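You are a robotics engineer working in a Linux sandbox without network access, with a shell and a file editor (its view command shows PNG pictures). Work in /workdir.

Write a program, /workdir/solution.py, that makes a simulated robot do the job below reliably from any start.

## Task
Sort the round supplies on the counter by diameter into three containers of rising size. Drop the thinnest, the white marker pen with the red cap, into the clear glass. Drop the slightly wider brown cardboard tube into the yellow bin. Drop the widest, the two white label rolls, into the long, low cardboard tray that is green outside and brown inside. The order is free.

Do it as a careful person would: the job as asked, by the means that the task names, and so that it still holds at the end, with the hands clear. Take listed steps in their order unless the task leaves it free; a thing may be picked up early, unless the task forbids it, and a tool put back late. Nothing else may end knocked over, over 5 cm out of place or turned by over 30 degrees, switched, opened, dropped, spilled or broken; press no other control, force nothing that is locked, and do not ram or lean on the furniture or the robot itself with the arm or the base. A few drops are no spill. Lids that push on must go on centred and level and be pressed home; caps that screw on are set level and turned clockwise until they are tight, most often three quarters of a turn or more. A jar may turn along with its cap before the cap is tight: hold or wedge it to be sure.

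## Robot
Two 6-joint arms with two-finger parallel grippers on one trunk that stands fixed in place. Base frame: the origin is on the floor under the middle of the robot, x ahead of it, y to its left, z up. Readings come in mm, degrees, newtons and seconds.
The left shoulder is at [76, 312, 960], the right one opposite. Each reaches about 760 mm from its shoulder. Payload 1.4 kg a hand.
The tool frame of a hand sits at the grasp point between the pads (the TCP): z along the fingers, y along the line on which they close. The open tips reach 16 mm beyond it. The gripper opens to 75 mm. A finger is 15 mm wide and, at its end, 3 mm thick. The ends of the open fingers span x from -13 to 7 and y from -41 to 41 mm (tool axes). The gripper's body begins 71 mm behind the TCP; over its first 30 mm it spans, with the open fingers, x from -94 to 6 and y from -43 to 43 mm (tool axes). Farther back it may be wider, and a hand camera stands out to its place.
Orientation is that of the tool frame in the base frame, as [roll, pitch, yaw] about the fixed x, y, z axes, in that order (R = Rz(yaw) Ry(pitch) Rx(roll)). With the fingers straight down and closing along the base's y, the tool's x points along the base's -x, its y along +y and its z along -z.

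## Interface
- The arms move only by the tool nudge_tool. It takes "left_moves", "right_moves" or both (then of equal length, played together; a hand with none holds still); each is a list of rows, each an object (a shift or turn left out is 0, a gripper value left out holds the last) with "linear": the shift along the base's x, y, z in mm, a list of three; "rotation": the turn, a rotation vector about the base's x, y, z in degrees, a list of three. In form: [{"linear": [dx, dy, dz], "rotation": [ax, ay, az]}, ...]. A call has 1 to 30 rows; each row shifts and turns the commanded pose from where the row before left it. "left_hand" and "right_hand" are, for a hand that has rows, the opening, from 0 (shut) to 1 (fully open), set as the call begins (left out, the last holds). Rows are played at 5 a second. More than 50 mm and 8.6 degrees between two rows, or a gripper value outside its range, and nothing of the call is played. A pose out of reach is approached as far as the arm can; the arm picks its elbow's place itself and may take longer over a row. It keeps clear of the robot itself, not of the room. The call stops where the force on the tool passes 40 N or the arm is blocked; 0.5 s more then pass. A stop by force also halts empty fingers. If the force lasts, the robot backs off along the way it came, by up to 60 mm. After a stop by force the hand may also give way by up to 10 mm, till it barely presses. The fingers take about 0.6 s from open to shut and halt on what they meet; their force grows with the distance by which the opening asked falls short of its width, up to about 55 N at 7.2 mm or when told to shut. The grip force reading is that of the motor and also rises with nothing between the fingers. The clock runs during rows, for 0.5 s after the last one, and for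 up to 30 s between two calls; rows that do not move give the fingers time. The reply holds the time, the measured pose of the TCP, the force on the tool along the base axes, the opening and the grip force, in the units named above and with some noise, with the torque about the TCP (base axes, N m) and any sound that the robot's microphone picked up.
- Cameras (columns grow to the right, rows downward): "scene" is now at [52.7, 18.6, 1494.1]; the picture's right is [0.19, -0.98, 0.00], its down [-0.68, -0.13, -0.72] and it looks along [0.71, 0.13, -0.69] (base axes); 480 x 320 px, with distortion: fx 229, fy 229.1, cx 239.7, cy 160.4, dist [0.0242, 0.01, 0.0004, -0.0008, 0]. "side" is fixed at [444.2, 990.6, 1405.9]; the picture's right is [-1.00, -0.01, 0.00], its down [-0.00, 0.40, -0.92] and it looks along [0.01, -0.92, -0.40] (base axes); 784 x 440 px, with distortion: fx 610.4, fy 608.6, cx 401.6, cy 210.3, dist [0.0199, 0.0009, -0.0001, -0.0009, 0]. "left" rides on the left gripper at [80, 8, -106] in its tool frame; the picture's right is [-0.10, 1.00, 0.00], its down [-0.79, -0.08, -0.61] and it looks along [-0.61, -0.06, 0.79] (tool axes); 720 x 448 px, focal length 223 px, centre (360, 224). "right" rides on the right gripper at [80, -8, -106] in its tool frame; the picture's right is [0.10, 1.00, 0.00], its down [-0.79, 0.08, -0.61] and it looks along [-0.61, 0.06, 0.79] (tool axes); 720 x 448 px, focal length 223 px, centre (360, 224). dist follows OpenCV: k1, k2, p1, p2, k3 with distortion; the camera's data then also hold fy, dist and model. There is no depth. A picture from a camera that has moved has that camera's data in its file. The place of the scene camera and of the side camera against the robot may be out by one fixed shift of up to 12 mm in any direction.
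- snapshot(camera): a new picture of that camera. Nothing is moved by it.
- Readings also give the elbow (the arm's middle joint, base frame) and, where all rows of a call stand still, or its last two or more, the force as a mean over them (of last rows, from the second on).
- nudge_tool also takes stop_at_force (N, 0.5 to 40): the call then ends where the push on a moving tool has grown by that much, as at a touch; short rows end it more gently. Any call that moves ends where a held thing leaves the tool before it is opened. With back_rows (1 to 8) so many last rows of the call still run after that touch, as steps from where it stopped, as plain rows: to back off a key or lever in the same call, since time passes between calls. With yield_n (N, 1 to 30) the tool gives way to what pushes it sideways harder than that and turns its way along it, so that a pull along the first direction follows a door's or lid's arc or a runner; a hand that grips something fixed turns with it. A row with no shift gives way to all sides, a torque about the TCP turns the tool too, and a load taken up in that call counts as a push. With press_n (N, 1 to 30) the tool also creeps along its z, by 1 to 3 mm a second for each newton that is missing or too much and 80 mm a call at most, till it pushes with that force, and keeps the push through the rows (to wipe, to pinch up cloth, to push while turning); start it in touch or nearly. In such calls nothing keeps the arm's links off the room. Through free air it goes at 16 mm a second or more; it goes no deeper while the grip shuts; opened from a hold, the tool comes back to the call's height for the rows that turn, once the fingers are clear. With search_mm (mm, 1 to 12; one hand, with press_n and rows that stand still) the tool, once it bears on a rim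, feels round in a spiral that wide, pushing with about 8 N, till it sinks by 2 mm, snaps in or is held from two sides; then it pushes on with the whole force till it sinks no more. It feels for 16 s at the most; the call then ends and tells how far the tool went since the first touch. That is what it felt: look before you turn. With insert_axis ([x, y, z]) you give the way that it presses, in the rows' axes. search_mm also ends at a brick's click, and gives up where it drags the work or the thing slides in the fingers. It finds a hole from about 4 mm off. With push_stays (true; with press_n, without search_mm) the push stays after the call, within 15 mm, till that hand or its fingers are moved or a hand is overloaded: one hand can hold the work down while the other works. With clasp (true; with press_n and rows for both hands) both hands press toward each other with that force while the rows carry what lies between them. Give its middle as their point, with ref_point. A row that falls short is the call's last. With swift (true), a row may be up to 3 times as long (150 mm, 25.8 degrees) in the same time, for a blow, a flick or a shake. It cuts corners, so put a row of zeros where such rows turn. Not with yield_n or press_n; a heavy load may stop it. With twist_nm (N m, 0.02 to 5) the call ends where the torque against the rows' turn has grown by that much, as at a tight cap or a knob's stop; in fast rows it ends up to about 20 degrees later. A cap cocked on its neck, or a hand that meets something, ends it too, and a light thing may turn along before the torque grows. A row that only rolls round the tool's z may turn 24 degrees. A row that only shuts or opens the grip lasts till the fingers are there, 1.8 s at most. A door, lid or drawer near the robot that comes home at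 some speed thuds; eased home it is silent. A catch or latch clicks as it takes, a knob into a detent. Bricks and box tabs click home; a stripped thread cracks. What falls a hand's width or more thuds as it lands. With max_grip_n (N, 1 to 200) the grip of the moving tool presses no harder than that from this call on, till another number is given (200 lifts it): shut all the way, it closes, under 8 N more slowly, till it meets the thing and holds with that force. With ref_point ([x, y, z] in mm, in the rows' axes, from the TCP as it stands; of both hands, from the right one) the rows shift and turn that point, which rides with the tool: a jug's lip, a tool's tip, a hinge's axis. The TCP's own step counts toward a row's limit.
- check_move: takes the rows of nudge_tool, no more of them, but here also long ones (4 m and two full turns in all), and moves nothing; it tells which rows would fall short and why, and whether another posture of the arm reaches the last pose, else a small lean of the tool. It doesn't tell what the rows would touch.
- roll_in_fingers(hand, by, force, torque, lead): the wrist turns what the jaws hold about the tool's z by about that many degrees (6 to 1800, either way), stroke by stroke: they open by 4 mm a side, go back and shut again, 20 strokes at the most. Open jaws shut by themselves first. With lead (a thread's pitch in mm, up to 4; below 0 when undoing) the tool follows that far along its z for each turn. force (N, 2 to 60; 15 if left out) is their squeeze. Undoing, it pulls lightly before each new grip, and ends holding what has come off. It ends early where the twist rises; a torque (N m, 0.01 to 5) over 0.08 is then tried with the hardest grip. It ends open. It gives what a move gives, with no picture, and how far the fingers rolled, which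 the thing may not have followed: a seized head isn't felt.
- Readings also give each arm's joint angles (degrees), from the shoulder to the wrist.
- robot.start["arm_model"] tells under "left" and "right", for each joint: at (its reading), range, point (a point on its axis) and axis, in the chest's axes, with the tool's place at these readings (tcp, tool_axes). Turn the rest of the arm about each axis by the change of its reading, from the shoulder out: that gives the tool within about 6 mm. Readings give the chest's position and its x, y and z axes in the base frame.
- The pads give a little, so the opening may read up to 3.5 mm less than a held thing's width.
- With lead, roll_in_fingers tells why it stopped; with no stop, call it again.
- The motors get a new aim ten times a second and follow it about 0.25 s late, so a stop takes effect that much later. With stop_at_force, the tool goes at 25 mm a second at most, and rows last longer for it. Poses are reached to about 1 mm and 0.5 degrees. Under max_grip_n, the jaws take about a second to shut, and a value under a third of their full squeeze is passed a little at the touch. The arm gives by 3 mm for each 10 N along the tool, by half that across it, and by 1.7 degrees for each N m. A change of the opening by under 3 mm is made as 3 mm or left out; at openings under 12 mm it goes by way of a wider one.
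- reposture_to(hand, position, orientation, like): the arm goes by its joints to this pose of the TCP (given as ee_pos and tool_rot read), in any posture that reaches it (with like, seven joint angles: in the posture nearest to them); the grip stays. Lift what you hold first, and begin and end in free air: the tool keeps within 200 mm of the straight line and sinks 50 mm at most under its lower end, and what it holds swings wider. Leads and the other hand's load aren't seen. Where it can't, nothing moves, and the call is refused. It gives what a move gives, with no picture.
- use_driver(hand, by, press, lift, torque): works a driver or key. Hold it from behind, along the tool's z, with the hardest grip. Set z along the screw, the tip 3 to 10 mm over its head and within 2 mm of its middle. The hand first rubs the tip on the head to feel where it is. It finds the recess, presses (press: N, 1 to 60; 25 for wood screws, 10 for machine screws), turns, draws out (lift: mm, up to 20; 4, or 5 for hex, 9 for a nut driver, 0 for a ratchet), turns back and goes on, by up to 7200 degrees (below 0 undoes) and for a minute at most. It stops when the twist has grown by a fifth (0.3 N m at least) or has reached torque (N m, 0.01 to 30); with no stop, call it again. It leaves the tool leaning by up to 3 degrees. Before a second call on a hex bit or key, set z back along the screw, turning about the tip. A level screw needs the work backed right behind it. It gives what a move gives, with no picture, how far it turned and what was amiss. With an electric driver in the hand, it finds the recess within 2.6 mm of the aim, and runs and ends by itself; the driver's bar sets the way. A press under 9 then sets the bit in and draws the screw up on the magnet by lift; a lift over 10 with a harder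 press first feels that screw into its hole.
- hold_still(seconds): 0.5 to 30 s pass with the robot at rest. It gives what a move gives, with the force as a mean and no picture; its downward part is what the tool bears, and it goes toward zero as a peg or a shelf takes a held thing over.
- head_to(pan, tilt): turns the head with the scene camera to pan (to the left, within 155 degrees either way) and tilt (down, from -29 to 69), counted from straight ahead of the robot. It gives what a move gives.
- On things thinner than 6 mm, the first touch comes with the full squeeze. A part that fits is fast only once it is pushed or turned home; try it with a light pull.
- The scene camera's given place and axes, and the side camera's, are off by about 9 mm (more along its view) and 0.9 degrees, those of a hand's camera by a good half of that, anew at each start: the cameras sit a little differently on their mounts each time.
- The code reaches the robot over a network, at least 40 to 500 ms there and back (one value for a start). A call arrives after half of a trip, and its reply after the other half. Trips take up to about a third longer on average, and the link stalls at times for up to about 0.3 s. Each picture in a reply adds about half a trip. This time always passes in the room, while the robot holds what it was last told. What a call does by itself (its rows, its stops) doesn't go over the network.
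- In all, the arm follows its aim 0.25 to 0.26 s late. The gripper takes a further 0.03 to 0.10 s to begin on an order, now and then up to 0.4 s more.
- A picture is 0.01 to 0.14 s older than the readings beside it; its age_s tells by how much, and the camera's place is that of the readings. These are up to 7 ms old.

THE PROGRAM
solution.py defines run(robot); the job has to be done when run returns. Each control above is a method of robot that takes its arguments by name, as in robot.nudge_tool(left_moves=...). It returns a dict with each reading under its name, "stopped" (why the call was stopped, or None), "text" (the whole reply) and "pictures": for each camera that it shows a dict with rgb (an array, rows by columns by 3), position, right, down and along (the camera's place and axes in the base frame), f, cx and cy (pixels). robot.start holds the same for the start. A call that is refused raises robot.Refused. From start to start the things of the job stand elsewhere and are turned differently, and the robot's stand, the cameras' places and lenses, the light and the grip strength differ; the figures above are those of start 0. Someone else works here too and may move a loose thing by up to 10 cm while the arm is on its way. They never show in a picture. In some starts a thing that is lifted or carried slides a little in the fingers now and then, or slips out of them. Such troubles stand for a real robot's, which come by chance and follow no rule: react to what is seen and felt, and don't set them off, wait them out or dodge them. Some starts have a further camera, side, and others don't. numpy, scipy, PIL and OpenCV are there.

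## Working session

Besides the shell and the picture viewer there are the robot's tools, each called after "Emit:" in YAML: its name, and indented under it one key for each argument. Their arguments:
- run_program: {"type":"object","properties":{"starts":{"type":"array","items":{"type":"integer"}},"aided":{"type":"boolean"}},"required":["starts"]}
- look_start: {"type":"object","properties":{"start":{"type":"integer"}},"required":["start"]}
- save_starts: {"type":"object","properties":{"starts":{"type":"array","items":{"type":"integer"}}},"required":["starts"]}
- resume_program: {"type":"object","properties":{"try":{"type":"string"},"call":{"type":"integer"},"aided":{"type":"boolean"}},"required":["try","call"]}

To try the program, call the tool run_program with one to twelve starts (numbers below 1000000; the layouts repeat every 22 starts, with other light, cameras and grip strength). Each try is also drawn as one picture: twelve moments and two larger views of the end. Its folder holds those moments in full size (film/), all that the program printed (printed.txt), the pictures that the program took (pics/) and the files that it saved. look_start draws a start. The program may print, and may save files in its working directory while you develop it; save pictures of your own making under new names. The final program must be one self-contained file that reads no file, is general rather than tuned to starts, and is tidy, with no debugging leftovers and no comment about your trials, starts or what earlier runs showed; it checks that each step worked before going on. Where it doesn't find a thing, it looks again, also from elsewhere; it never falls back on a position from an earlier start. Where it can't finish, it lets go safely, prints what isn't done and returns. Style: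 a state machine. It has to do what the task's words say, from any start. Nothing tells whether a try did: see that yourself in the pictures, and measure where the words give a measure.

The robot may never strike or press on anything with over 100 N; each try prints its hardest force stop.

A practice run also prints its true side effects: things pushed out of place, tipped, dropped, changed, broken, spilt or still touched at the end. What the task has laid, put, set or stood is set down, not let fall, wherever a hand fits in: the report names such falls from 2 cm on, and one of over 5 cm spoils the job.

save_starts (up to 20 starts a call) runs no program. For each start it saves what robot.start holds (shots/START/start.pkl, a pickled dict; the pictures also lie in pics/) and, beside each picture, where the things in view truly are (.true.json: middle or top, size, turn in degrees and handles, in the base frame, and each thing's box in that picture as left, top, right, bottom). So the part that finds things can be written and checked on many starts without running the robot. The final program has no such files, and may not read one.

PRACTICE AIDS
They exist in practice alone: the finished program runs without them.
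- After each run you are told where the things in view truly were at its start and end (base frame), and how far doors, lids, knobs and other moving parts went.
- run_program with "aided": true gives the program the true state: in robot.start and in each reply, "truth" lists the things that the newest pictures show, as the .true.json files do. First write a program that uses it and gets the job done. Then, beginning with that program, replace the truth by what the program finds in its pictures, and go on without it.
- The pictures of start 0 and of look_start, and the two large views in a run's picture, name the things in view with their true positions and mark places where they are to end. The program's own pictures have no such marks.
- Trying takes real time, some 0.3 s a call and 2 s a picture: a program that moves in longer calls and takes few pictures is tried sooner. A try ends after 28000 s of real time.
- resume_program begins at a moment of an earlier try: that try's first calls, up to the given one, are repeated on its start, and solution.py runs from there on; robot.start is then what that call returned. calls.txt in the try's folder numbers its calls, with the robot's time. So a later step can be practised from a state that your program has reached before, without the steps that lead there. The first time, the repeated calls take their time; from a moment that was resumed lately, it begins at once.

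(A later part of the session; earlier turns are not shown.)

```bash
cd /workdir && cat build.sh && wc -l src/* && cat src/p0_head.py src/p1_arm.py
```

```text
#!/bin/bash
# ./build.sh        -> lib.py only;  ./build.sh dev -> solution.py with logger;  ./build.sh final -> plain solution.py
cd /workdir
cat src/p0_head.py src/p1_arm.py src/p2_see.py src/p2_scene.py src/p2_plan.py src/p3_body.py src/p4_job.py > lib.py
[ "$1" = dev ] && cat lib.py src/x_log.py > solution.py
[ "$1" = final ] && cp lib.py solution.py
exit 0
  181 src/p0_head.py
  130 src/p1_arm.py
  203 src/p2_plan.py
   91 src/p2_scene.py
  366 src/p2_see.py
  118 src/p3_body.py
  290 src/p4_job.py
   24 src/x1.py
   25 src/x2.py
   58 src/x3.py
   94 src/x_aided.py
   56 src/x_log.py
   14 src/x_truth.py
   11 src/x_util.py
 1661 total
"""Sort the round supplies on the counter: marker to the glass, tube to the bin, label rolls to the tray.

Lengths are in mm and angles in radians unless a name or comment says otherwise.
"""
from collections import Counter
from copy import copy
from dataclasses import dataclass, replace
from enum import Enum, auto

import cv2
import numpy as np
from scipy.spatial.transform import Rotation, Slerp

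HANDS = ("left", "right")
UP = np.array([0.0, 0.0, 1.0])
COUNTER = 860.0
WORK_MIDDLE, WORK_HALF = np.array([560.0, 30.0]), np.array([270.0, 600.0])
FULL_GAP = 75.0
FINGERTIP = 16.0


@dataclass(frozen=True)
class Supply:
    """A kind of round thing to be sorted."""
    radius: float
    length: float
    count: int
    home: str
    squeeze: float
    gap: float


@dataclass(frozen=True)
class Container:
    """A kind of container: half extents, rim height at the back and at the front, floor height."""
    half_x: float
    half_y: float
    back: float
    front: float
    floor: float


SUPPLIES = {
    "tube": Supply(radius=12.4, length=54.0, count=1, home="bin", squeeze=10.0, gap=55.0),
    "roll": Supply(radius=30.0, length=54.0, count=2, home="tray", squeeze=20.0, gap=FULL_GAP),
    "marker": Supply(radius=9.0, length=135.0, count=1, home="glass", squeeze=25.0, gap=42.0),
}
CONTAINERS = {
    "bin": Container(half_x=100.0, half_y=84.6, back=85.0, front=61.0, floor=3.0),
    "tray": Container(half_x=75.0, half_y=160.0, back=60.0, front=35.0, floor=3.0),
    "glass": Container(half_x=39.5, half_y=39.5, back=92.0, front=92.0, floor=12.0),
}
BOXES = ("bin", "tray")


# ---------------------------------------------------------------- geometry

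def unit(v):
    v = np.asarray(v, float)
    return v / np.maximum(np.linalg.norm(v, axis=-1, keepdims=True), 1e-9)


def dot(a, b):
    return np.sum(a * b, -1)


def heading(angle):
    """Level unit vectors at these angles from the base's x."""
    angle = np.asarray(angle, float)
    return np.stack([np.cos(angle), np.sin(angle), np.zeros_like(angle)], -1)


def wrap(angle):
    return (angle + np.pi) % (2 * np.pi) - np.pi


def grid(*values):
    """Every combination of the given values, as one flat array for each argument."""
    return [g.ravel() for g in np.meshgrid(*(np.asarray(v, float) for v in values), indexing="ij")]


def turn(vector):
    return Rotation.from_rotvec(vector).as_matrix()


def angle_between(rot_a, rot_b):
    return np.arccos(np.clip((np.sum(rot_a * rot_b, (-1, -2)) - 1) / 2, -1, 1))


def tool_frame(azimuth, tilt):
    """Tool axes with a level closing line, the fingers leaning from straight down toward azimuth by tilt."""
    azimuth, tilt = np.broadcast_arrays(np.asarray(azimuth, float), np.asarray(tilt, float))
    y = heading(azimuth + np.pi / 2)
    z = heading(azimuth) * np.sin(tilt)[..., None] - UP * np.cos(tilt)[..., None]
    return np.stack([np.cross(y, z), y, z], -1)


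@dataclass(eq=False)
class Thing:
    """A supply (its middle and its axis), the glass (its foot and UP) or a box (its foot and its front-to-back axis)."""
    kind: str
    centre: np.ndarray
    axis: np.ndarray
    score: float = 0.0

    @property
    def upright(self):
        return abs(self.axis[2]) > 0.7

    def frame(self):
        """Its own axes, as columns."""
        if self.kind in BOXES:
            return np.stack([self.axis, np.cross(UP, self.axis), UP], -1)
        across = unit(np.cross(self.axis, np.eye(3)[np.argmin(np.abs(self.axis))]))
        return np.stack([across, np.cross(self.axis, across), self.axis], -1)

    def hull(self):
        """Points round its two ends."""
        ring = heading(np.linspace(0, 2 * np.pi, 16, endpoint=False))
        if self.kind in SUPPLIES:
            size = SUPPLIES[self.kind]
            ring, heights = ring * size.radius, (-size.length / 2, size.length / 2)
        else:
            size = CONTAINERS[self.kind]
            ring = ring / np.abs(ring).max(1, keepdims=True) if self.kind in BOXES else ring
            ring, heights = ring * [size.half_x, size.half_y, 0], (0, size.back)
        return self.centre + np.concatenate([ring + UP * height for height in heights]) @ self.frame().T

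    def inset(self, points):
        """How far points lie inside a supply, or inside a container's walls as seen from above."""
        x, y, z = np.moveaxis((points - self.centre) @ self.frame(), -1, 0)
        if self.kind in SUPPLIES:
            size = SUPPLIES[self.kind]
            a, b = np.hypot(x, y) - size.radius, np.abs(z) - size.length / 2
        elif self.kind in BOXES:
            size = CONTAINERS[self.kind]
            a, b = np.abs(x) - size.half_x, np.abs(y) - size.half_y
        else:
            return CONTAINERS[self.kind].half_x - np.hypot(x, y)
        return -np.hypot(np.maximum(a, 0), np.maximum(b, 0)) - np.minimum(np.maximum(a, b), 0)

    def distance(self, points):
        """Distance from points to a supply's surface or a container's walls."""
        if self.kind in SUPPLIES:
            return -self.inset(points)
        above = np.maximum(points[..., 2] - self.centre[2] - CONTAINERS[self.kind].back, 0)
        return np.hypot(self.inset(points) - 1.5, above) - 2.0

    def can_hold(self, other):
        if self.kind == "glass":
            return other.kind == "marker" and other.upright
        return self.kind in BOXES and other.kind in SUPPLIES

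    def holds(self, other):
        return self.can_hold(other) and self.inset(other.centre) > 0

    def clashes(self, other):
        """Whether the two would have to share their room."""
        if self.can_hold(other) or other.can_hold(self):
            return False
        return any(a.inset(b.centre + (b.hull() - b.centre) * np.array([0, 0.4, 0.75])[:, None, None]).max() > 0
                   for a, b in ((self, other), (other, self)))

    def apart(self, other):
        """How far two sightings of one kind lie apart, counting a turn as well."""
        along = self.axis @ other.axis
        along = along if self.kind in BOXES else abs(along)
        return np.linalg.norm(self.centre - other.centre) + 50 * np.arccos(np.clip(along, -1, 1))

    def moved(self, pos, rot):
        """This thing, given in a frame with that pose, in the outer frame."""
        return replace(self, centre=pos + rot @ self.centre, axis=rot @ self.axis)

    def seen_from(self, pos, rot):
        return replace(self, centre=rot.T @ (self.centre - pos), axis=rot.T @ self.axis)


def half_height(kind, axis):
    """How far a supply with this axis reaches below its middle."""
    size, steep = SUPPLIES[kind], np.abs(axis[..., 2])
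    return size.length / 2 * steep + size.radius * np.sqrt(np.maximum(1 - steep ** 2, 0))

# ---------------------------------------------------------------- the arms

REST_POSE = np.array([340.0, 0.0, 885.0])


class Arm:
    """Closed-form kinematics of one arm, built from the robot's arm model.

    A posture is: the yaw of the arm's plane, the slopes of its three links, the hand's side swing and its roll.
    The wrist's true angles may differ from their readings by an offset; poses are true ones unless named readings.
    """

    def __init__(self, hand, model, chest):
        point = np.array(model["point"], float) + chest
        axis = np.array(model["axis"], float)
        tool = np.array(model["tool_axes"], float).T
        self.hand = hand
        self.side = 1.0 if hand == "left" else -1.0
        self.base = self.model_base = point[0] * [1, 1, 0]
        self.offset = np.zeros(6)
        outward = unit(np.cross(axis[1], UP))
        wrist = point[6] + axis[6] * ((point[5] - point[6]) @ axis[6])
        self.wrist = tool.T @ (wrist - np.array(model["tcp"]) - chest)
        shoulder, elbow, pitch, wrist, swing = (
            complex(p @ outward, p[2])
            for p in (point[1] - self.base, point[3] - self.base, point[4] - self.base, wrist - self.base,
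                      unit(np.cross(tool[:, 2], axis[1]))))
        self.shoulder = shoulder
        self.links = np.array([abs(elbow - shoulder), abs(pitch - elbow), (wrist - pitch) / swing])
        slopes = np.angle([elbow - shoulder, pitch - elbow, swing])
        self.zero = np.radians(model["at"])[[1, 3, 4]] + np.diff(slopes, prepend=0.0)
        limits = np.radians(model["range"])
        self.pitch_limits = limits[[1, 3, 4]]
        self.wrist_limits = np.ptp(limits[[5, 6]], axis=1) / 2

    def solve(self, pos, rot):
        """The posture for tool poses, and its slack: degrees to a joint's limit or mm to full stretch."""
        wrist = pos + rot @ self.wrist - self.base
        yaw = np.arctan2(wrist[..., 1], wrist[..., 0])
        normal = heading(yaw + np.pi / 2)
        y, z = rot[..., 1], rot[..., 2]
        swing = unit(np.cross(z, normal))
        side = np.arcsin(np.clip(dot(z, normal), -1, 1))
        roll = np.arctan2(dot(y, swing), dot(y, np.cross(swing, z)))
        last = np.arctan2(swing[..., 2], dot(swing, heading(yaw)))
        span = (np.hypot(wrist[..., 0], wrist[..., 1]) + 1j * wrist[..., 2]
                - self.links[2] * np.exp(1j * last) - self.shoulder)
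        upper, fore, reach = self.links[0].real, self.links[1].real, np.abs(span)
        first = np.angle(span) + np.arccos(np.clip((upper ** 2 + reach ** 2 - fore ** 2) / (2 * upper * reach), -1, 1))
        posture = np.stack([yaw, first, np.angle(span - upper * np.exp(1j * first)), last, side, roll], -1)
        both = np.stack([posture, posture - self.offset])
        joints = wrap(self.zero - np.diff(both[..., 1:4], axis=-1, prepend=0.0))
        room = np.concatenate([joints - self.pitch_limits[:, 0], self.pitch_limits[:, 1] - joints,
                               self.wrist_limits - np.abs(both[..., 4:])], -1)
        return posture, np.minimum(np.degrees(room.min((0, -1))), upper + fore - reach)

    def joints(self, posture):
        """Shoulder, elbow, wrist pitch joint and wrist centre, and the axis of the side swing."""
        chain = self.shoulder + np.cumsum(self.links * np.exp(1j * posture[..., 1:4]), -1)
        chain = np.concatenate([np.full_like(chain[..., :1], self.shoulder), chain], -1)
        outward = heading(posture[..., 0])
        points = self.base + outward[..., None, :] * chain.real[..., None] + UP * chain.imag[..., None]
        return points, outward * np.cos(posture[..., 3:4]) + UP * np.sin(posture[..., 3:4])

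    def pose(self, posture):
        points, swing = self.joints(posture)
        normal = heading(posture[..., 0] + np.pi / 2)
        side, roll = posture[..., 4:5], posture[..., 5:6]
        z = np.cross(normal, swing) * np.cos(side) + normal * np.sin(side)
        y = np.cross(swing, z) * np.cos(roll) + swing * np.sin(roll)
        rot = np.stack([np.cross(y, z), y, z], -1)
        return points[..., 3, :] - rot @ self.wrist, rot

    def read_posture(self, pos, rot):
        """The posture that a reading of the tool's pose stands for."""
        return self.solve(pos + self.base - self.model_base, rot)[0]

    def true_pose(self, pos, rot):
        return self.pose(self.read_posture(pos, rot) + self.offset)

    def reading(self, pos, rot):
        """What the robot reads, and has to be told, for this true pose."""
        pos, rot = self.pose(self.solve(pos, rot)[0] - self.offset)
        return pos - self.base + self.model_base, rot

    def calibrate(self, offset):
        """Takes on a wrist offset, such that the tool's place reads true in the arm's rest pose."""
        rest = self.model_base + REST_POSE
        self.offset = offset
        self.base = self.base + rest - self.true_pose(rest, tool_frame(0.0, 0.0))[0]

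    def link_balls(self, posture):
        """Centres and radii of balls that cover the forearm and the wrist."""
        points, swing = self.joints(posture)
        elbow, pitch, wrist = (points[..., i, :] for i in (1, 2, 3))
        centres = [elbow + (pitch - elbow) * s for s in np.linspace(0, 1, 6)]
        centres += [(pitch + wrist) / 2 + swing * 15, wrist + swing * 45, wrist + swing * 70]
        return np.stack(centres, -2), np.array([50, 38, 36, 36, 38, 45, 45, 40, 40], float)

    def hand_balls(self, gap):
        """Centres (tool frame) and radii of balls that cover the fingers, the gripper's body and its camera."""
        balls = []
        for s in (1, -1):
            face = gap / 2
            for a, b, count in (((5, face + 1.5, 14.5, 1.5), (2, face + 4, -64, 4), 10),
                                ((3, face + 3, 6, 2), (2, face + 20, -64, 5), 9),
                                ((-4, face + 1.5, 14.5, 1.5), (-52, face + 7, -46, 7), 8),
                                ((-62, face + 8, -56, 9), (-86, face + 9, -66, 10), 3),
                                ((-15, face + 15, -66, 10), (-55, face + 12, -66, 10), 3),
                                ((-8, 32, -85, 17), (-80, 32, -85, 17), 4)):
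                balls.append(np.linspace(a, b, count) * [1, s, 1, 1])
        for a, b, count in (((-8, 0, -82, 17), (-80, 0, -82, 17), 3),
                            ((-44, 0, -115, 34), (-44, 0, -190, 34), 4),
                            ((-10, 0, -118, 9), (68, 7 * self.side, -116, 9), 8),
                            ((87, 8 * self.side, -116, 22), (87, 8 * self.side, -116, 22), 1)):
            balls.append(np.linspace(a, b, count))
        balls = np.concatenate(balls)
        return balls[:, :3], balls[:, 3]


def load_balls(load):
    """Centres (tool frame) and radii of balls that cover a held supply."""
    size = SUPPLIES[load.kind]
    radius = min(size.radius, 10.0)
    along = np.linspace(radius - size.length / 2, size.length / 2 - radius, int(size.length / 12) + 1)
    ring = heading(np.linspace(0, 2 * np.pi, 12 if size.radius > radius else 1, endpoint=False)) @ load.frame().T
    centres = load.centre + along[:, None, None] * load.axis + ring * (size.radius - radius)
    return centres.reshape(-1, 3), np.full(centres.size // 3, radius)
```

```bash
cd /workdir && cat src/p2_see.py src/p2_scene.py
```

```text
# ---------------------------------------------------------------- pictures

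BLURS = (0.0, 1.3, 2.6)
RED, BROWN, YELLOW, GREEN, WHITE, DARK, NOT_RED, NOT_BROWN = range(8)


def ramp(x, low, high):
    """0 at low and 1 at high, with a slope between."""
    return np.clip((x - low) / (high - low), 0, 1)


def white_of(rgb):
    """The colour of the brightest large areas of a picture that are not washed out."""
    pixels = rgb[::3, ::3].reshape(-1, 3)
    pixels = pixels[np.argsort(pixels.min(1) * (pixels.max(1) < 250))]
    return np.maximum(np.median(pixels[int(0.85 * len(pixels)):], axis=0), 1.0)


class View:
    """A hand camera's picture, as maps of edge direction and of paint, with the camera's pose."""

    def __init__(self, picture, origin, axes, tint):
        self.origin, self.axes = origin, axes
        self.focal, self.middle = picture["f"], np.array([picture["cx"], picture["cy"]]) - 0.5
        self.rgb = np.ascontiguousarray(picture["rgb"], np.uint8)
        self.hidden = np.zeros(self.rgb.shape[:2], bool)
        smooth = cv2.GaussianBlur(self.rgb.astype(np.float32), (0, 0), 0.8)
        self.edges = self.edge_maps(smooth)
        self.paints = self.paint_maps(smooth / np.float32(tint))

    @staticmethod
    def edge_maps(smooth):
        """For each blur: the doubled direction of the slope, evened out in contrast, and a flag for hidden pixels."""
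        doubled = ((cv2.Sobel(smooth, cv2.CV_32F, 1, 0) + 1j * cv2.Sobel(smooth, cv2.CV_32F, 0, 1)) ** 2).sum(-1)
        strength = np.sqrt(np.abs(doubled)) + 1e-3
        level = 1.2 * cv2.GaussianBlur(strength, (0, 0), 3) + 1.5 * np.median(strength) + 8
        doubled *= np.tanh(strength / level) / strength ** 2
        field = np.dstack([doubled.real, doubled.imag, np.zeros_like(strength)])
        fields = [cv2.GaussianBlur(field, (0, 0), blur) * np.hypot(1, blur / 2) if blur else field for blur in BLURS]
        return [field.astype(np.float32) for field in fields]

    @staticmethod
    def paint_maps(balanced):
        """How much each pixel looks like each paint, with a border of one half all round."""
        hue, chroma, value = cv2.split(cv2.cvtColor(balanced, cv2.COLOR_RGB2HSV))
        hue, value = (hue + 60) % 360 - 60, value / max(np.percentile(balanced.min(-1), 93), 1)
        red = ramp(np.abs(hue), 19, 11) * ramp(chroma, 0.2, 0.35)
        brown = ramp(np.abs(hue - 28), 12, 7) * ramp(chroma, 0.22, 0.35) * ramp(chroma, 0.85, 0.72)
        yellow = ramp(np.abs(hue - 46), 14, 9) * ramp(chroma, 0.25, 0.42)
        green = ramp(np.abs(hue - 120), 65, 48) * ramp(chroma, 0.08, 0.18) * ramp(value, 0.8, 0.65)
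        white = ramp(chroma, 0.32, 0.22) * ramp(value, 0.35, 0.52)
        maps = np.stack([red, brown, yellow, green, white, ramp(value, 0.68, 0.5), 1 - red, 1 - brown])
        return np.pad(maps, ((0, 0), (1, 1), (1, 1)), constant_values=0.5)

    def without(self, *hulls):
        """This view with the pixels hidden that bodies with these corner points cover."""
        mask = np.zeros(self.hidden.shape, np.uint8)
        for hull in hulls:
            pixels = self.project(hull)
            cv2.fillConvexPoly(mask, cv2.convexHull(np.int32(np.stack([pixels.real, pixels.imag], -1).round())), 1)
        view = copy(self)
        view.hidden = self.hidden | (cv2.dilate(mask, np.ones((7, 7), np.uint8)) > 0)
        view.edges = [np.where(view.hidden[..., None], np.float32([0, 0, 1]), edges) for edges in self.edges]
        view.paints = np.where(np.pad(view.hidden, 1), np.float32(0.5), self.paints)
        return view

    def moved(self, pos, rot):
        """This view, given in a frame with that pose, in the outer frame."""
        view = copy(self)
        view.origin, view.axes = pos + rot @ self.origin, rot @ self.axes
        return view

    def pixels(self, seen):
        """Pixels, as complex numbers, of points in the camera's frame; those behind it land outside the picture."""
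        pixels = (seen[..., 0] + 1j * seen[..., 1]) * (self.focal / np.maximum(seen[..., 2], 1.0))
        return np.where(seen[..., 2] > 5, pixels + complex(*self.middle), -1e3)

    def project(self, points):
        return self.pixels((points - self.origin) @ self.axes)

    def rays(self, pixels):
        flat = (pixels - self.middle) / self.focal
        return np.concatenate([flat, np.ones_like(flat[..., :1])], -1) @ self.axes.T

    def cells(self, pixels):
        """Rows and columns of pixels in a map with a border."""
        rows, columns = self.hidden.shape
        return np.clip(pixels.imag + 1.5, 0, rows + 1).astype(int), np.clip(pixels.real + 1.5, 0, columns + 1).astype(int)

    def paint_at(self, paints, pixels):
        return self.paints[(paints, *self.cells(pixels))]

    def hides(self, points):
        """Which points lie outside the picture or behind what is hidden."""
        return np.pad(self.hidden, 1, constant_values=True)[self.cells(self.project(points))]

    def edge_match(self, ends, shown, blur):
        """For outlines made of short pieces: how well edges run along them, and the share that is hidden."""
        run, middle = ends[..., 1] - ends[..., 0], (ends[..., 1] + ends[..., 0]) / 2
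        length = np.abs(run) + 1e-3
        found = cv2.remap(self.edges[blur], middle.real.astype(np.float32), middle.imag.astype(np.float32),
                          cv2.INTER_LINEAR, borderMode=cv2.BORDER_CONSTANT, borderValue=(0, 0, 1))
        doubled = (run / length) ** 2
        weight = shown * np.clip(length, 0.1, 25)
        weight = weight / np.maximum(weight.sum(-1, keepdims=True), 1e-6)
        return -dot(weight, found[..., 0] * doubled.real + found[..., 1] * doubled.imag), dot(weight, found[..., 2])

    def straight_edges(self):
        """For each long straight edge, the normal of the plane through it and the camera, and its length."""
        grey = cv2.cvtColor(self.rgb, cv2.COLOR_RGB2GRAY)
        ends = cv2.createLineSegmentDetector().detect(grey)[0].reshape(-1, 2, 2)
        length = np.linalg.norm(ends[:, 1] - ends[:, 0], axis=1)
        column, row = np.clip(ends.mean(1).astype(int), 0, np.array(grey.shape[::-1]) - 1).T
        keep = (length > 18) & ~self.hidden[row, column]
        rays = self.rays(ends[keep])
        return unit(np.cross(rays[:, 0], rays[:, 1])), length[keep]


# ---------------------------------------------------------------- what things look like

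FINGER_OUTLINE = np.array([[-30, 0, -20], [-12.6, 0, 6], [-3, 0, 15], [5.8, 1, 16], [5.8, 3, 16], [4, 9, -8.7],
                           [4, 15.7, -25]])
FINGER_HULL = np.concatenate([FINGER_OUTLINE, [[5, 24, -50], [5, 26, -62], [-62, 0, -48], [-62, 0, -70], [5, 12, -80]]])
BODY_HULL = np.stack(grid([-94, 6], [-42, 42], [-63, -110]), -1)


def fingers(points, gap):
    """Points of one finger, given from its pad, on both fingers."""
    return [(points + [0, gap / 2, 0]) * [1, side, 1] for side in (1, -1)]


def pieces_of(corners, count):
    """Start and end points of the pieces of a line through corners, count between each two."""
    corners = np.asarray(corners, float)
    points = np.concatenate([np.linspace(a, b, count, endpoint=False) for a, b in zip(corners, corners[1:])]
                            + [corners[-1:]])
    return np.stack([points[:-1], points[1:]], 1)


def circle(height, radius, count):
    return heading(np.linspace(0, 2 * np.pi, count + 1)) * radius + UP * height


class Look:
    """A thing's outline and its patches of paint, in its own frame."""

    def set_patches(self, patches):
        """Each patch is (paint, points, their normals, weight); a point with no normal shows from all sides."""
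        self.points = np.concatenate([points for _, points, _, _ in patches])
        self.normals = np.concatenate([np.broadcast_to(normals, points.shape) for _, points, normals, _ in patches])
        self.paints = np.concatenate([np.full(len(points), paint) for paint, points, _, _ in patches])
        self.weights = np.concatenate([np.full(len(points), weight / len(points)) for _, points, _, weight in patches])

    def match(self, view, centres, axes, blur, stride=1):
        """For many poses: the match of the edges, the hidden share of the outline and the match of the paints."""
        frames = self.frames(unit(view.origin - centres), axes)
        eye = dot(frames, (view.origin - centres)[:, None]).astype(np.float32)
        frames = (frames @ view.axes).astype(np.float32)
        pieces, shown = self.outline(eye, stride)
        ends = (pieces.reshape(len(pieces), -1, 3) - eye[:, None]) @ frames
        edges, hidden = view.edge_match(view.pixels(ends).reshape(len(eye), -1, 2), shown, blur)
        facing = (eye @ self.normals.T - dot(self.points, self.normals)) / np.linalg.norm(eye, axis=1)[:, None]
        weight = self.weights * np.where(self.normals.any(1), ramp(facing, 0.05, 0.3), 1.0) + 1e-6
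        found = view.paint_at(self.paints, view.pixels((self.points.astype(np.float32) - eye[:, None]) @ frames))
        return edges, hidden, dot(weight, found) / weight.sum(1)

    def merit(self, *poses, **options):
        edges, hidden, paints = self.match(*poses, **options)
        return edges + 0.25 * hidden + 0.5 * paints


class Round(Look):
    """A body of revolution about z: bands of (foot, its radius, top, its radius, paint), and a bore through it."""

    def __init__(self, bands, bore=0.0, key=None):
        self.key, self.clear = key, bands[0][4] is None
        self.foot, self.top = bands[0][0], bands[-1][2]
        count = 32 if bands[0][1] > 20 else 20
        rings = [band[:2] for band in bands] + [bands[-1][2:4]]
        bores = [(self.foot, bore), (self.top, bore)] if bore else []
        self.hoops = np.concatenate([pieces_of(circle(*ring, count), 1) for ring in rings + bores])
        self.outer = np.arange(len(self.hoops)) < count * len(rings)
        self.flank = np.concatenate([pieces_of([band[:2], band[2:4]], int((band[2] - band[0]) / 5) + 1) for band in bands])
        patches = []
        for foot, radius, top, _, paint in bands:
            angle, height = grid([-0.6, 0, 0.6], np.linspace(foot, top, 5)[1:-1])
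            weight = min((top - foot) / 20, 1)
            patches.append((paint, heading(angle) * radius + UP * height[:, None], heading(angle), weight))
            if paint in (RED, BROWN):
                beside = np.stack(grid([0], [-radius - 6, radius + 6], height[:3]), -1)
                patches.append((NOT_RED if paint == RED else NOT_BROWN, beside, 0.0, weight / 2))
        for (height, radius), normal, paint in ((rings[0], -UP, bands[0][4]), (rings[-1], UP, bands[-1][4])):
            if bore:
                patches.append((DARK, circle(height, bore / 2, 4)[1:], normal, 1.0))
            if radius > bore + 5:
                patches.append((paint, circle(height, (radius + bore) / 2, 6)[1:], normal, radius / 30))
        if self.clear:
            patches = [(WHITE, np.concatenate([circle(0, radius, 8)[1:] for radius in (12, 26)]), 0.0, 1.0)]
        self.set_patches(patches)

    @staticmethod
    def frames(toward, axes):
        x = unit(toward - axes * dot(toward, axes)[:, None])
        return np.stack([x, np.cross(axes, x), axes], 1)

    def outline(self, eye, stride):
        """The pieces of the rings and of the two flanks, and which of them show from each eye."""
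        hoops, flank = self.hoops[::stride].astype(np.float32), self.flank[::stride].astype(np.float32)
        x, y, z = hoops.mean(1).T
        shown = ((eye[:, :1] * x > x * x + y * y) & self.outer[::stride]
                 | (z == self.top) & (self.clear | (eye[:, 2:] > z)) | (z == self.foot) & (eye[:, 2:] < z))
        graze = np.minimum(flank[..., 1] / np.maximum(eye[:, :1, None], 1e-3), 1)
        x, y, z = np.broadcast_arrays(flank[..., 1] * graze, flank[..., 1] * np.sqrt(1 - graze ** 2), flank[..., 0])
        pieces = [np.broadcast_to(hoops, (len(eye),) + hoops.shape), np.stack([x, y, z], -1), np.stack([x, -y, z], -1)]
        return np.concatenate(pieces, 1), np.concatenate([shown, np.tile(graze[..., 0] < 1, 2)], 1)


class Box(Look):
    """An open box whose rim slopes down to its front."""

    def __init__(self, size, outside, inside):
        self.key = ((size.front + size.back) / 2, inside)
        foot = np.array([[-1, -1, 0], [1, -1, 0], [1, 1, 0], [-1, 1, 0]]) * [size.half_x, size.half_y, 0]
        rim = foot + np.outer([size.front, size.back, size.back, size.front], UP)
        lines = [(rim[i], rim[i - 3], 20, [0, 1, 2, 3]) for i in range(4)]
        lines += [(foot[i], foot[i - 3], 14, [i]) for i in range(4)]
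        lines += [(foot[i], rim[i], 6, [i, i - 1]) for i in range(4)]
        self.pieces = np.concatenate([pieces_of([a, b], count) for a, b, count, _ in lines]).astype(np.float32)
        self.walls = np.concatenate([np.tile(np.eye(4)[walls].sum(0), (count, 1)) for _, _, count, walls in lines])
        self.outward = heading(np.pi / 2 * np.arange(-1, 3))
        self.reach = dot(self.outward, foot)
        opening = pieces_of(rim[[0, 1, 2, 3, 0]] * [0.85, 0.88, 1], 4)[:, 0]
        patches = [(inside, opening, UP, 2.0)]
        for i in range(4):
            patches.append((outside, np.linspace(foot[i], foot[i - 3], 12)[[1, 4, 7, 10]] + UP * 10, self.outward[i], 0.5))
        self.set_patches(patches)

    @staticmethod
    def frames(toward, axes):
        return np.stack([axes, np.cross(UP, axes), np.broadcast_to(UP, axes.shape)], 1)

    def outline(self, eye, stride):
        walls = self.walls[::stride]
        return self.pieces[None, ::stride], ((eye @ self.outward.T > self.reach) @ walls.T > 0) | walls.all(1)


LOOKS = {
    "tube": Round([(-27, 12.3, 27, 12.3, BROWN)], bore=11.0, key=(0, BROWN)),
    "roll": Round([(-27, 30, 27, 30, WHITE)], bore=12.3),
    "marker": Round([(-67.5, 8.2, -60, 8.2, RED), (-60, 8.2, 17, 8.2, WHITE), (17, 9.1, 66.5, 8.2, RED)], key=(42, RED)),
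    "glass": Round([(0, 33.8, 92, 39, None)], key=(0, WHITE)),
    "bin": Box(CONTAINERS["bin"], YELLOW, YELLOW),
    "tray": Box(CONTAINERS["tray"], GREEN, BROWN),
}


# ---------------------------------------------------------------- finding things

def climb(merit, spread, count=160, blurs=(2, 2, 2, 1, 1, 1, 1, 0, 0, 0, 0, 0)):
    """The offsets near zero, of about this spread, that get the most merit, by a narrowing random search."""
    spread = np.asarray(spread, float)
    free = np.flatnonzero(spread)
    random = np.random.default_rng(0)
    mean, root = np.zeros(len(free)), np.eye(len(free))
    offsets = np.zeros((count, len(spread)))
    for blur in blurs:
        trials = mean + random.standard_normal((count, len(free))) @ root.T
        offsets[:, free] = trials * spread[free]
        best = trials[np.argsort(0.004 * dot(trials, trials) - merit(offsets, blur))[:count // 8]]
        scatter = (best - mean).T @ (best - mean) / len(best)
        mean, root = best.mean(0), np.linalg.cholesky(0.8 * scatter + 0.15 * root @ root.T)
    offsets[0, free] = mean * spread[free]
    return offsets[0]


def refine(view, thing, shifts, turns, **options):
    """The pose near that of thing which fits the view best, within about these shifts and turns (degrees)."""
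    look = LOOKS[thing.kind]

    def poses(offsets):
        return thing.centre + offsets[:, :3], turn(offsets[:, 3:]) @ thing.axis

    best = poses(climb(lambda offsets, blur: look.merit(view, *poses(offsets), blur),
                       [*shifts, *np.radians(turns)], **options)[None])
    edges, hidden, paints = (float(value[0]) for value in look.match(view, *best, 0))
    return Thing(thing.kind, best[0][0], best[1][0], edges / max(1 - hidden, 0.6) * paints)


def settle_on_counter(view, thing, spread=5.0):
    """Refines the pose of a thing that stands or lies on the counter."""
    return refine(view, thing, [spread, spread, 2.5], [0, 0, 0 if thing.upright else spread])


def search(view, kind, lying=False):
    """The places on the counter where a view looks most like this kind of thing."""
    look, boxy = LOOKS[kind], kind in BOXES
    if boxy or lying:
        axes = heading(np.radians(np.arange(0, 360, 7.5) if boxy or kind == "marker" else np.arange(0, 180, 15)))
    else:
        axes = UP[None]
    height = 0.0 if kind in CONTAINERS else half_height(kind, axes[0])
    along, paint = look.key or (0.0, None)
    keys = along * (np.tile(UP, (len(axes), 1)) if boxy else axes)
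    pitch = 8 if boxy else 4 if lying else 3
    columns, rows = grid(*(np.arange(0, size, pitch) for size in view.hidden.shape[::-1]))
    rays = view.rays(np.stack([columns, rows], -1))
    reach = (COUNTER + height + keys[0, 2] - view.origin[2]) / np.where(rays[:, 2] == 0, 1e-9, rays[:, 2])
    points = view.origin + rays * reach[:, None]
    likely = (reach > 0) & (np.abs(points[:, :2] - WORK_MIDDLE) < WORK_HALF).all(1)
    if paint is not None:
        likely &= view.paint_at(paint, columns + 1j * rows) > (0.45 if boxy else 0.55)
    return best_fits(view, kind, (points[likely, None] - keys).reshape(-1, 3), np.tile(axes, (likely.sum(), 1)))


def marker_in(view, glass):
    """The poses in which a view looks most like a marker that stands in the glass or leans on its rim."""
    size, steps = CONTAINERS["glass"], np.arange(-24, 25, 6)
    x, y, toward, leaning, cap_up = grid(steps, steps, np.radians(np.arange(0, 360, 15)), [0, 1], [-1, 1])
    foot = np.stack([x, y, np.full_like(x, size.floor)], -1)
    rim = np.where(leaning[:, None], heading(toward) * 29, foot * [1, 1, 0]) + UP * size.back
    axes = unit(rim - foot)
    possible = (np.hypot(x, y) < 26) & ((leaning > 0) | (toward == 0))
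    centres = glass.centre + foot + axes * SUPPLIES["marker"].length / 2
    return best_fits(view, "marker", centres[possible], (axes * cap_up[:, None])[possible])


def best_fits(view, kind, centres, axes, keep=3):
    """The best few of many poses, each refined."""
    look, boxy = LOOKS[kind], kind in BOXES
    if not len(centres):
        return []
    merit = np.concatenate([look.merit(view, centres[i:i + 2000], axes[i:i + 2000], 2, stride=3 if boxy else 2)
                            for i in range(0, len(centres), 2000)])
    found = []
    while len(found) < keep and merit.max() > 0:
        best = np.argmax(merit)
        found.append(settle_on_counter(view, Thing(kind, centres[best], axes[best]), 7.0 if boxy else 5.0))
        merit[(np.linalg.norm(centres - centres[best], axis=1) < (50 if boxy else 20)) & (axes @ axes[best] > 0.8)] = 0
    return found


def mount_error(views, gap):
    """How far a hand's camera sits from its given place, told by where its fingers show."""
    pieces = np.concatenate([pieces_of(outline, 8) for outline in fingers(FINGER_OUTLINE, gap)])

    def merit(shifts, blur):
        return np.mean([view.edge_match(view.project(pieces - shifts[:, None, None]), 1.0, blur)[0] for view in views], 0)

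    return climb(merit, [7, 6, 7], count=800)


def wrist_offset(arm, views, readings):
    """The offset of the wrist's angles under which the furniture's edges run along the base's axes."""
    sightings = [(arm.read_posture(*reading), *view.straight_edges()) for view, reading in zip(views, readings)]

    def merit(offsets, blur):
        agreement = 0.0
        for posture, normals, lengths in sightings:
            miss = np.abs(arm.pose(posture + offsets)[1] @ normals.T).min(1)
            agreement += np.exp(-(miss / (0.01 + 0.012 * blur)) ** 2) @ lengths
        return agreement / (sum(lengths.sum() for _, _, lengths in sightings) + 1)

    return climb(merit, np.radians([0, 0, 0, 5, 5, 5]), count=1200)



# ---------------------------------------------------------------- what is where

COUNTS = {**dict.fromkeys(CONTAINERS, 1), **{kind: size.count for kind, size in SUPPLIES.items()}}
LIKELY, SURE = 0.33, 0.5
SAME_PLACE = 18.0
MAX_MOVE = 140.0


def agreed(views, sightings):
    """Things sighted in any view, as all views together place and rate them, the most credible first."""
    things = []
    for thing in sorted(sightings, key=lambda thing: -thing.score):
        if thing.score > LIKELY and all(thing.apart(other) > SAME_PLACE for other in things):
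            fits = [refine(view, thing, [4, 4, 2.5], [0, 0, 0 if thing.upright else 3]) for view in views]
            scores = np.array([max(fit.score, 0.0) for fit in fits])
            ranges = np.linalg.norm([view.origin - thing.centre for view in views], axis=1)
            centre = np.average([fit.centre for fit in fits], axis=0, weights=((scores + 0.01) / ranges) ** 4)
            things.append(replace(thing, centre=centre, score=np.average(np.sort(scores)[-2:], weights=[1, 2])))
    return sorted(things, key=lambda thing: -thing.score)


class Scene:
    """What is known of the supplies and the containers."""

    def __init__(self):
        self.things = []

    def of_kind(self, kind):
        return [thing for thing in self.things if thing.kind == kind]

    def home(self, kind):
        """The container in which this kind of supply belongs, if it has been found."""
        return next(iter(self.of_kind(SUPPLIES[kind].home)), None)

    def is_sorted(self, thing):
        home = thing.kind in SUPPLIES and self.home(thing.kind)
        return bool(home) and home.holds(thing)

    def missing(self):
        return [kind for kind, count in COUNTS.items() if len(self.of_kind(kind)) < count]

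    def has_room(self, thing, instead_of=None):
        return not any(thing.clashes(other) for other in self.things if other is not instead_of)

    def admit(self, candidates, least=LIKELY):
        for thing in candidates:
            if thing.score > least and thing.kind in self.missing() and self.has_room(thing):
                self.things.append(thing)

    def overturned(self, view, kind):
        """Sightings of a supply that isn't in its usual pose: lying, or for the marker, standing in the glass."""
        if kind != "marker":
            return search(view, kind, lying=True)
        return [thing for glass in self.of_kind("glass") for thing in marker_in(view, glass)]

    def rebuild(self, views):
        """Finds everything anew; what was seen in its container is taken to stay there unless it shows elsewhere."""
        stowed = [thing.seen_from(self.home(thing.kind).centre, self.home(thing.kind).frame())
                  for thing in self.things if self.is_sorted(thing)]
        found = [thing for kind in COUNTS for thing in agreed(views, sum((search(view, kind, kind == "marker") for view in views), []))]
        self.things = []
        self.admit(thing for thing in sorted(found, key=lambda thing: -thing.score)
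                   if thing.kind in CONTAINERS or thing.score > SURE or all(thing.kind != s.kind for s in stowed))
        self.admit(thing.moved(self.home(thing.kind).centre, self.home(thing.kind).frame())
                   for thing in stowed if self.home(thing.kind))
        self.admit(found)
        for kind in set(self.missing()) & set(SUPPLIES):
            self.admit(agreed(views, sum((self.overturned(view, kind) for view in views), [])), SURE)

    def track(self, view, thing):
        """Where a known thing shows in a view, be it moved; None if it doesn't show."""
        stayed = settle_on_counter(view, thing)
        moved = [other for other in search(view, thing.kind, thing.kind in SUPPLIES and not thing.upright)
                 if np.linalg.norm(other.centre - thing.centre) < MAX_MOVE and self.has_room(other, thing)
                 and other.score > stayed.score + 0.05]
        best = max(moved + [stayed], key=lambda other: other.score)
        return best if best.score > LIKELY else None

    def has_moved(self, view, thing):
        """Whether a view shows a known thing well, but somewhere else."""
        found = self.track(view, thing)
        return found is not None and found.score > 0.42 and found.apart(thing) > 1.5 * SAME_PLACE

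    def update(self, thing, found):
        """Puts a thing, and what it holds, at its new place."""
        for held in [other for other in self.things if thing.holds(other)]:
            carried = held.seen_from(thing.centre, thing.frame()).moved(found.centre, found.frame())
            held.centre, held.axis = carried.centre, carried.axis
        thing.centre, thing.axis = found.centre, found.axis
```

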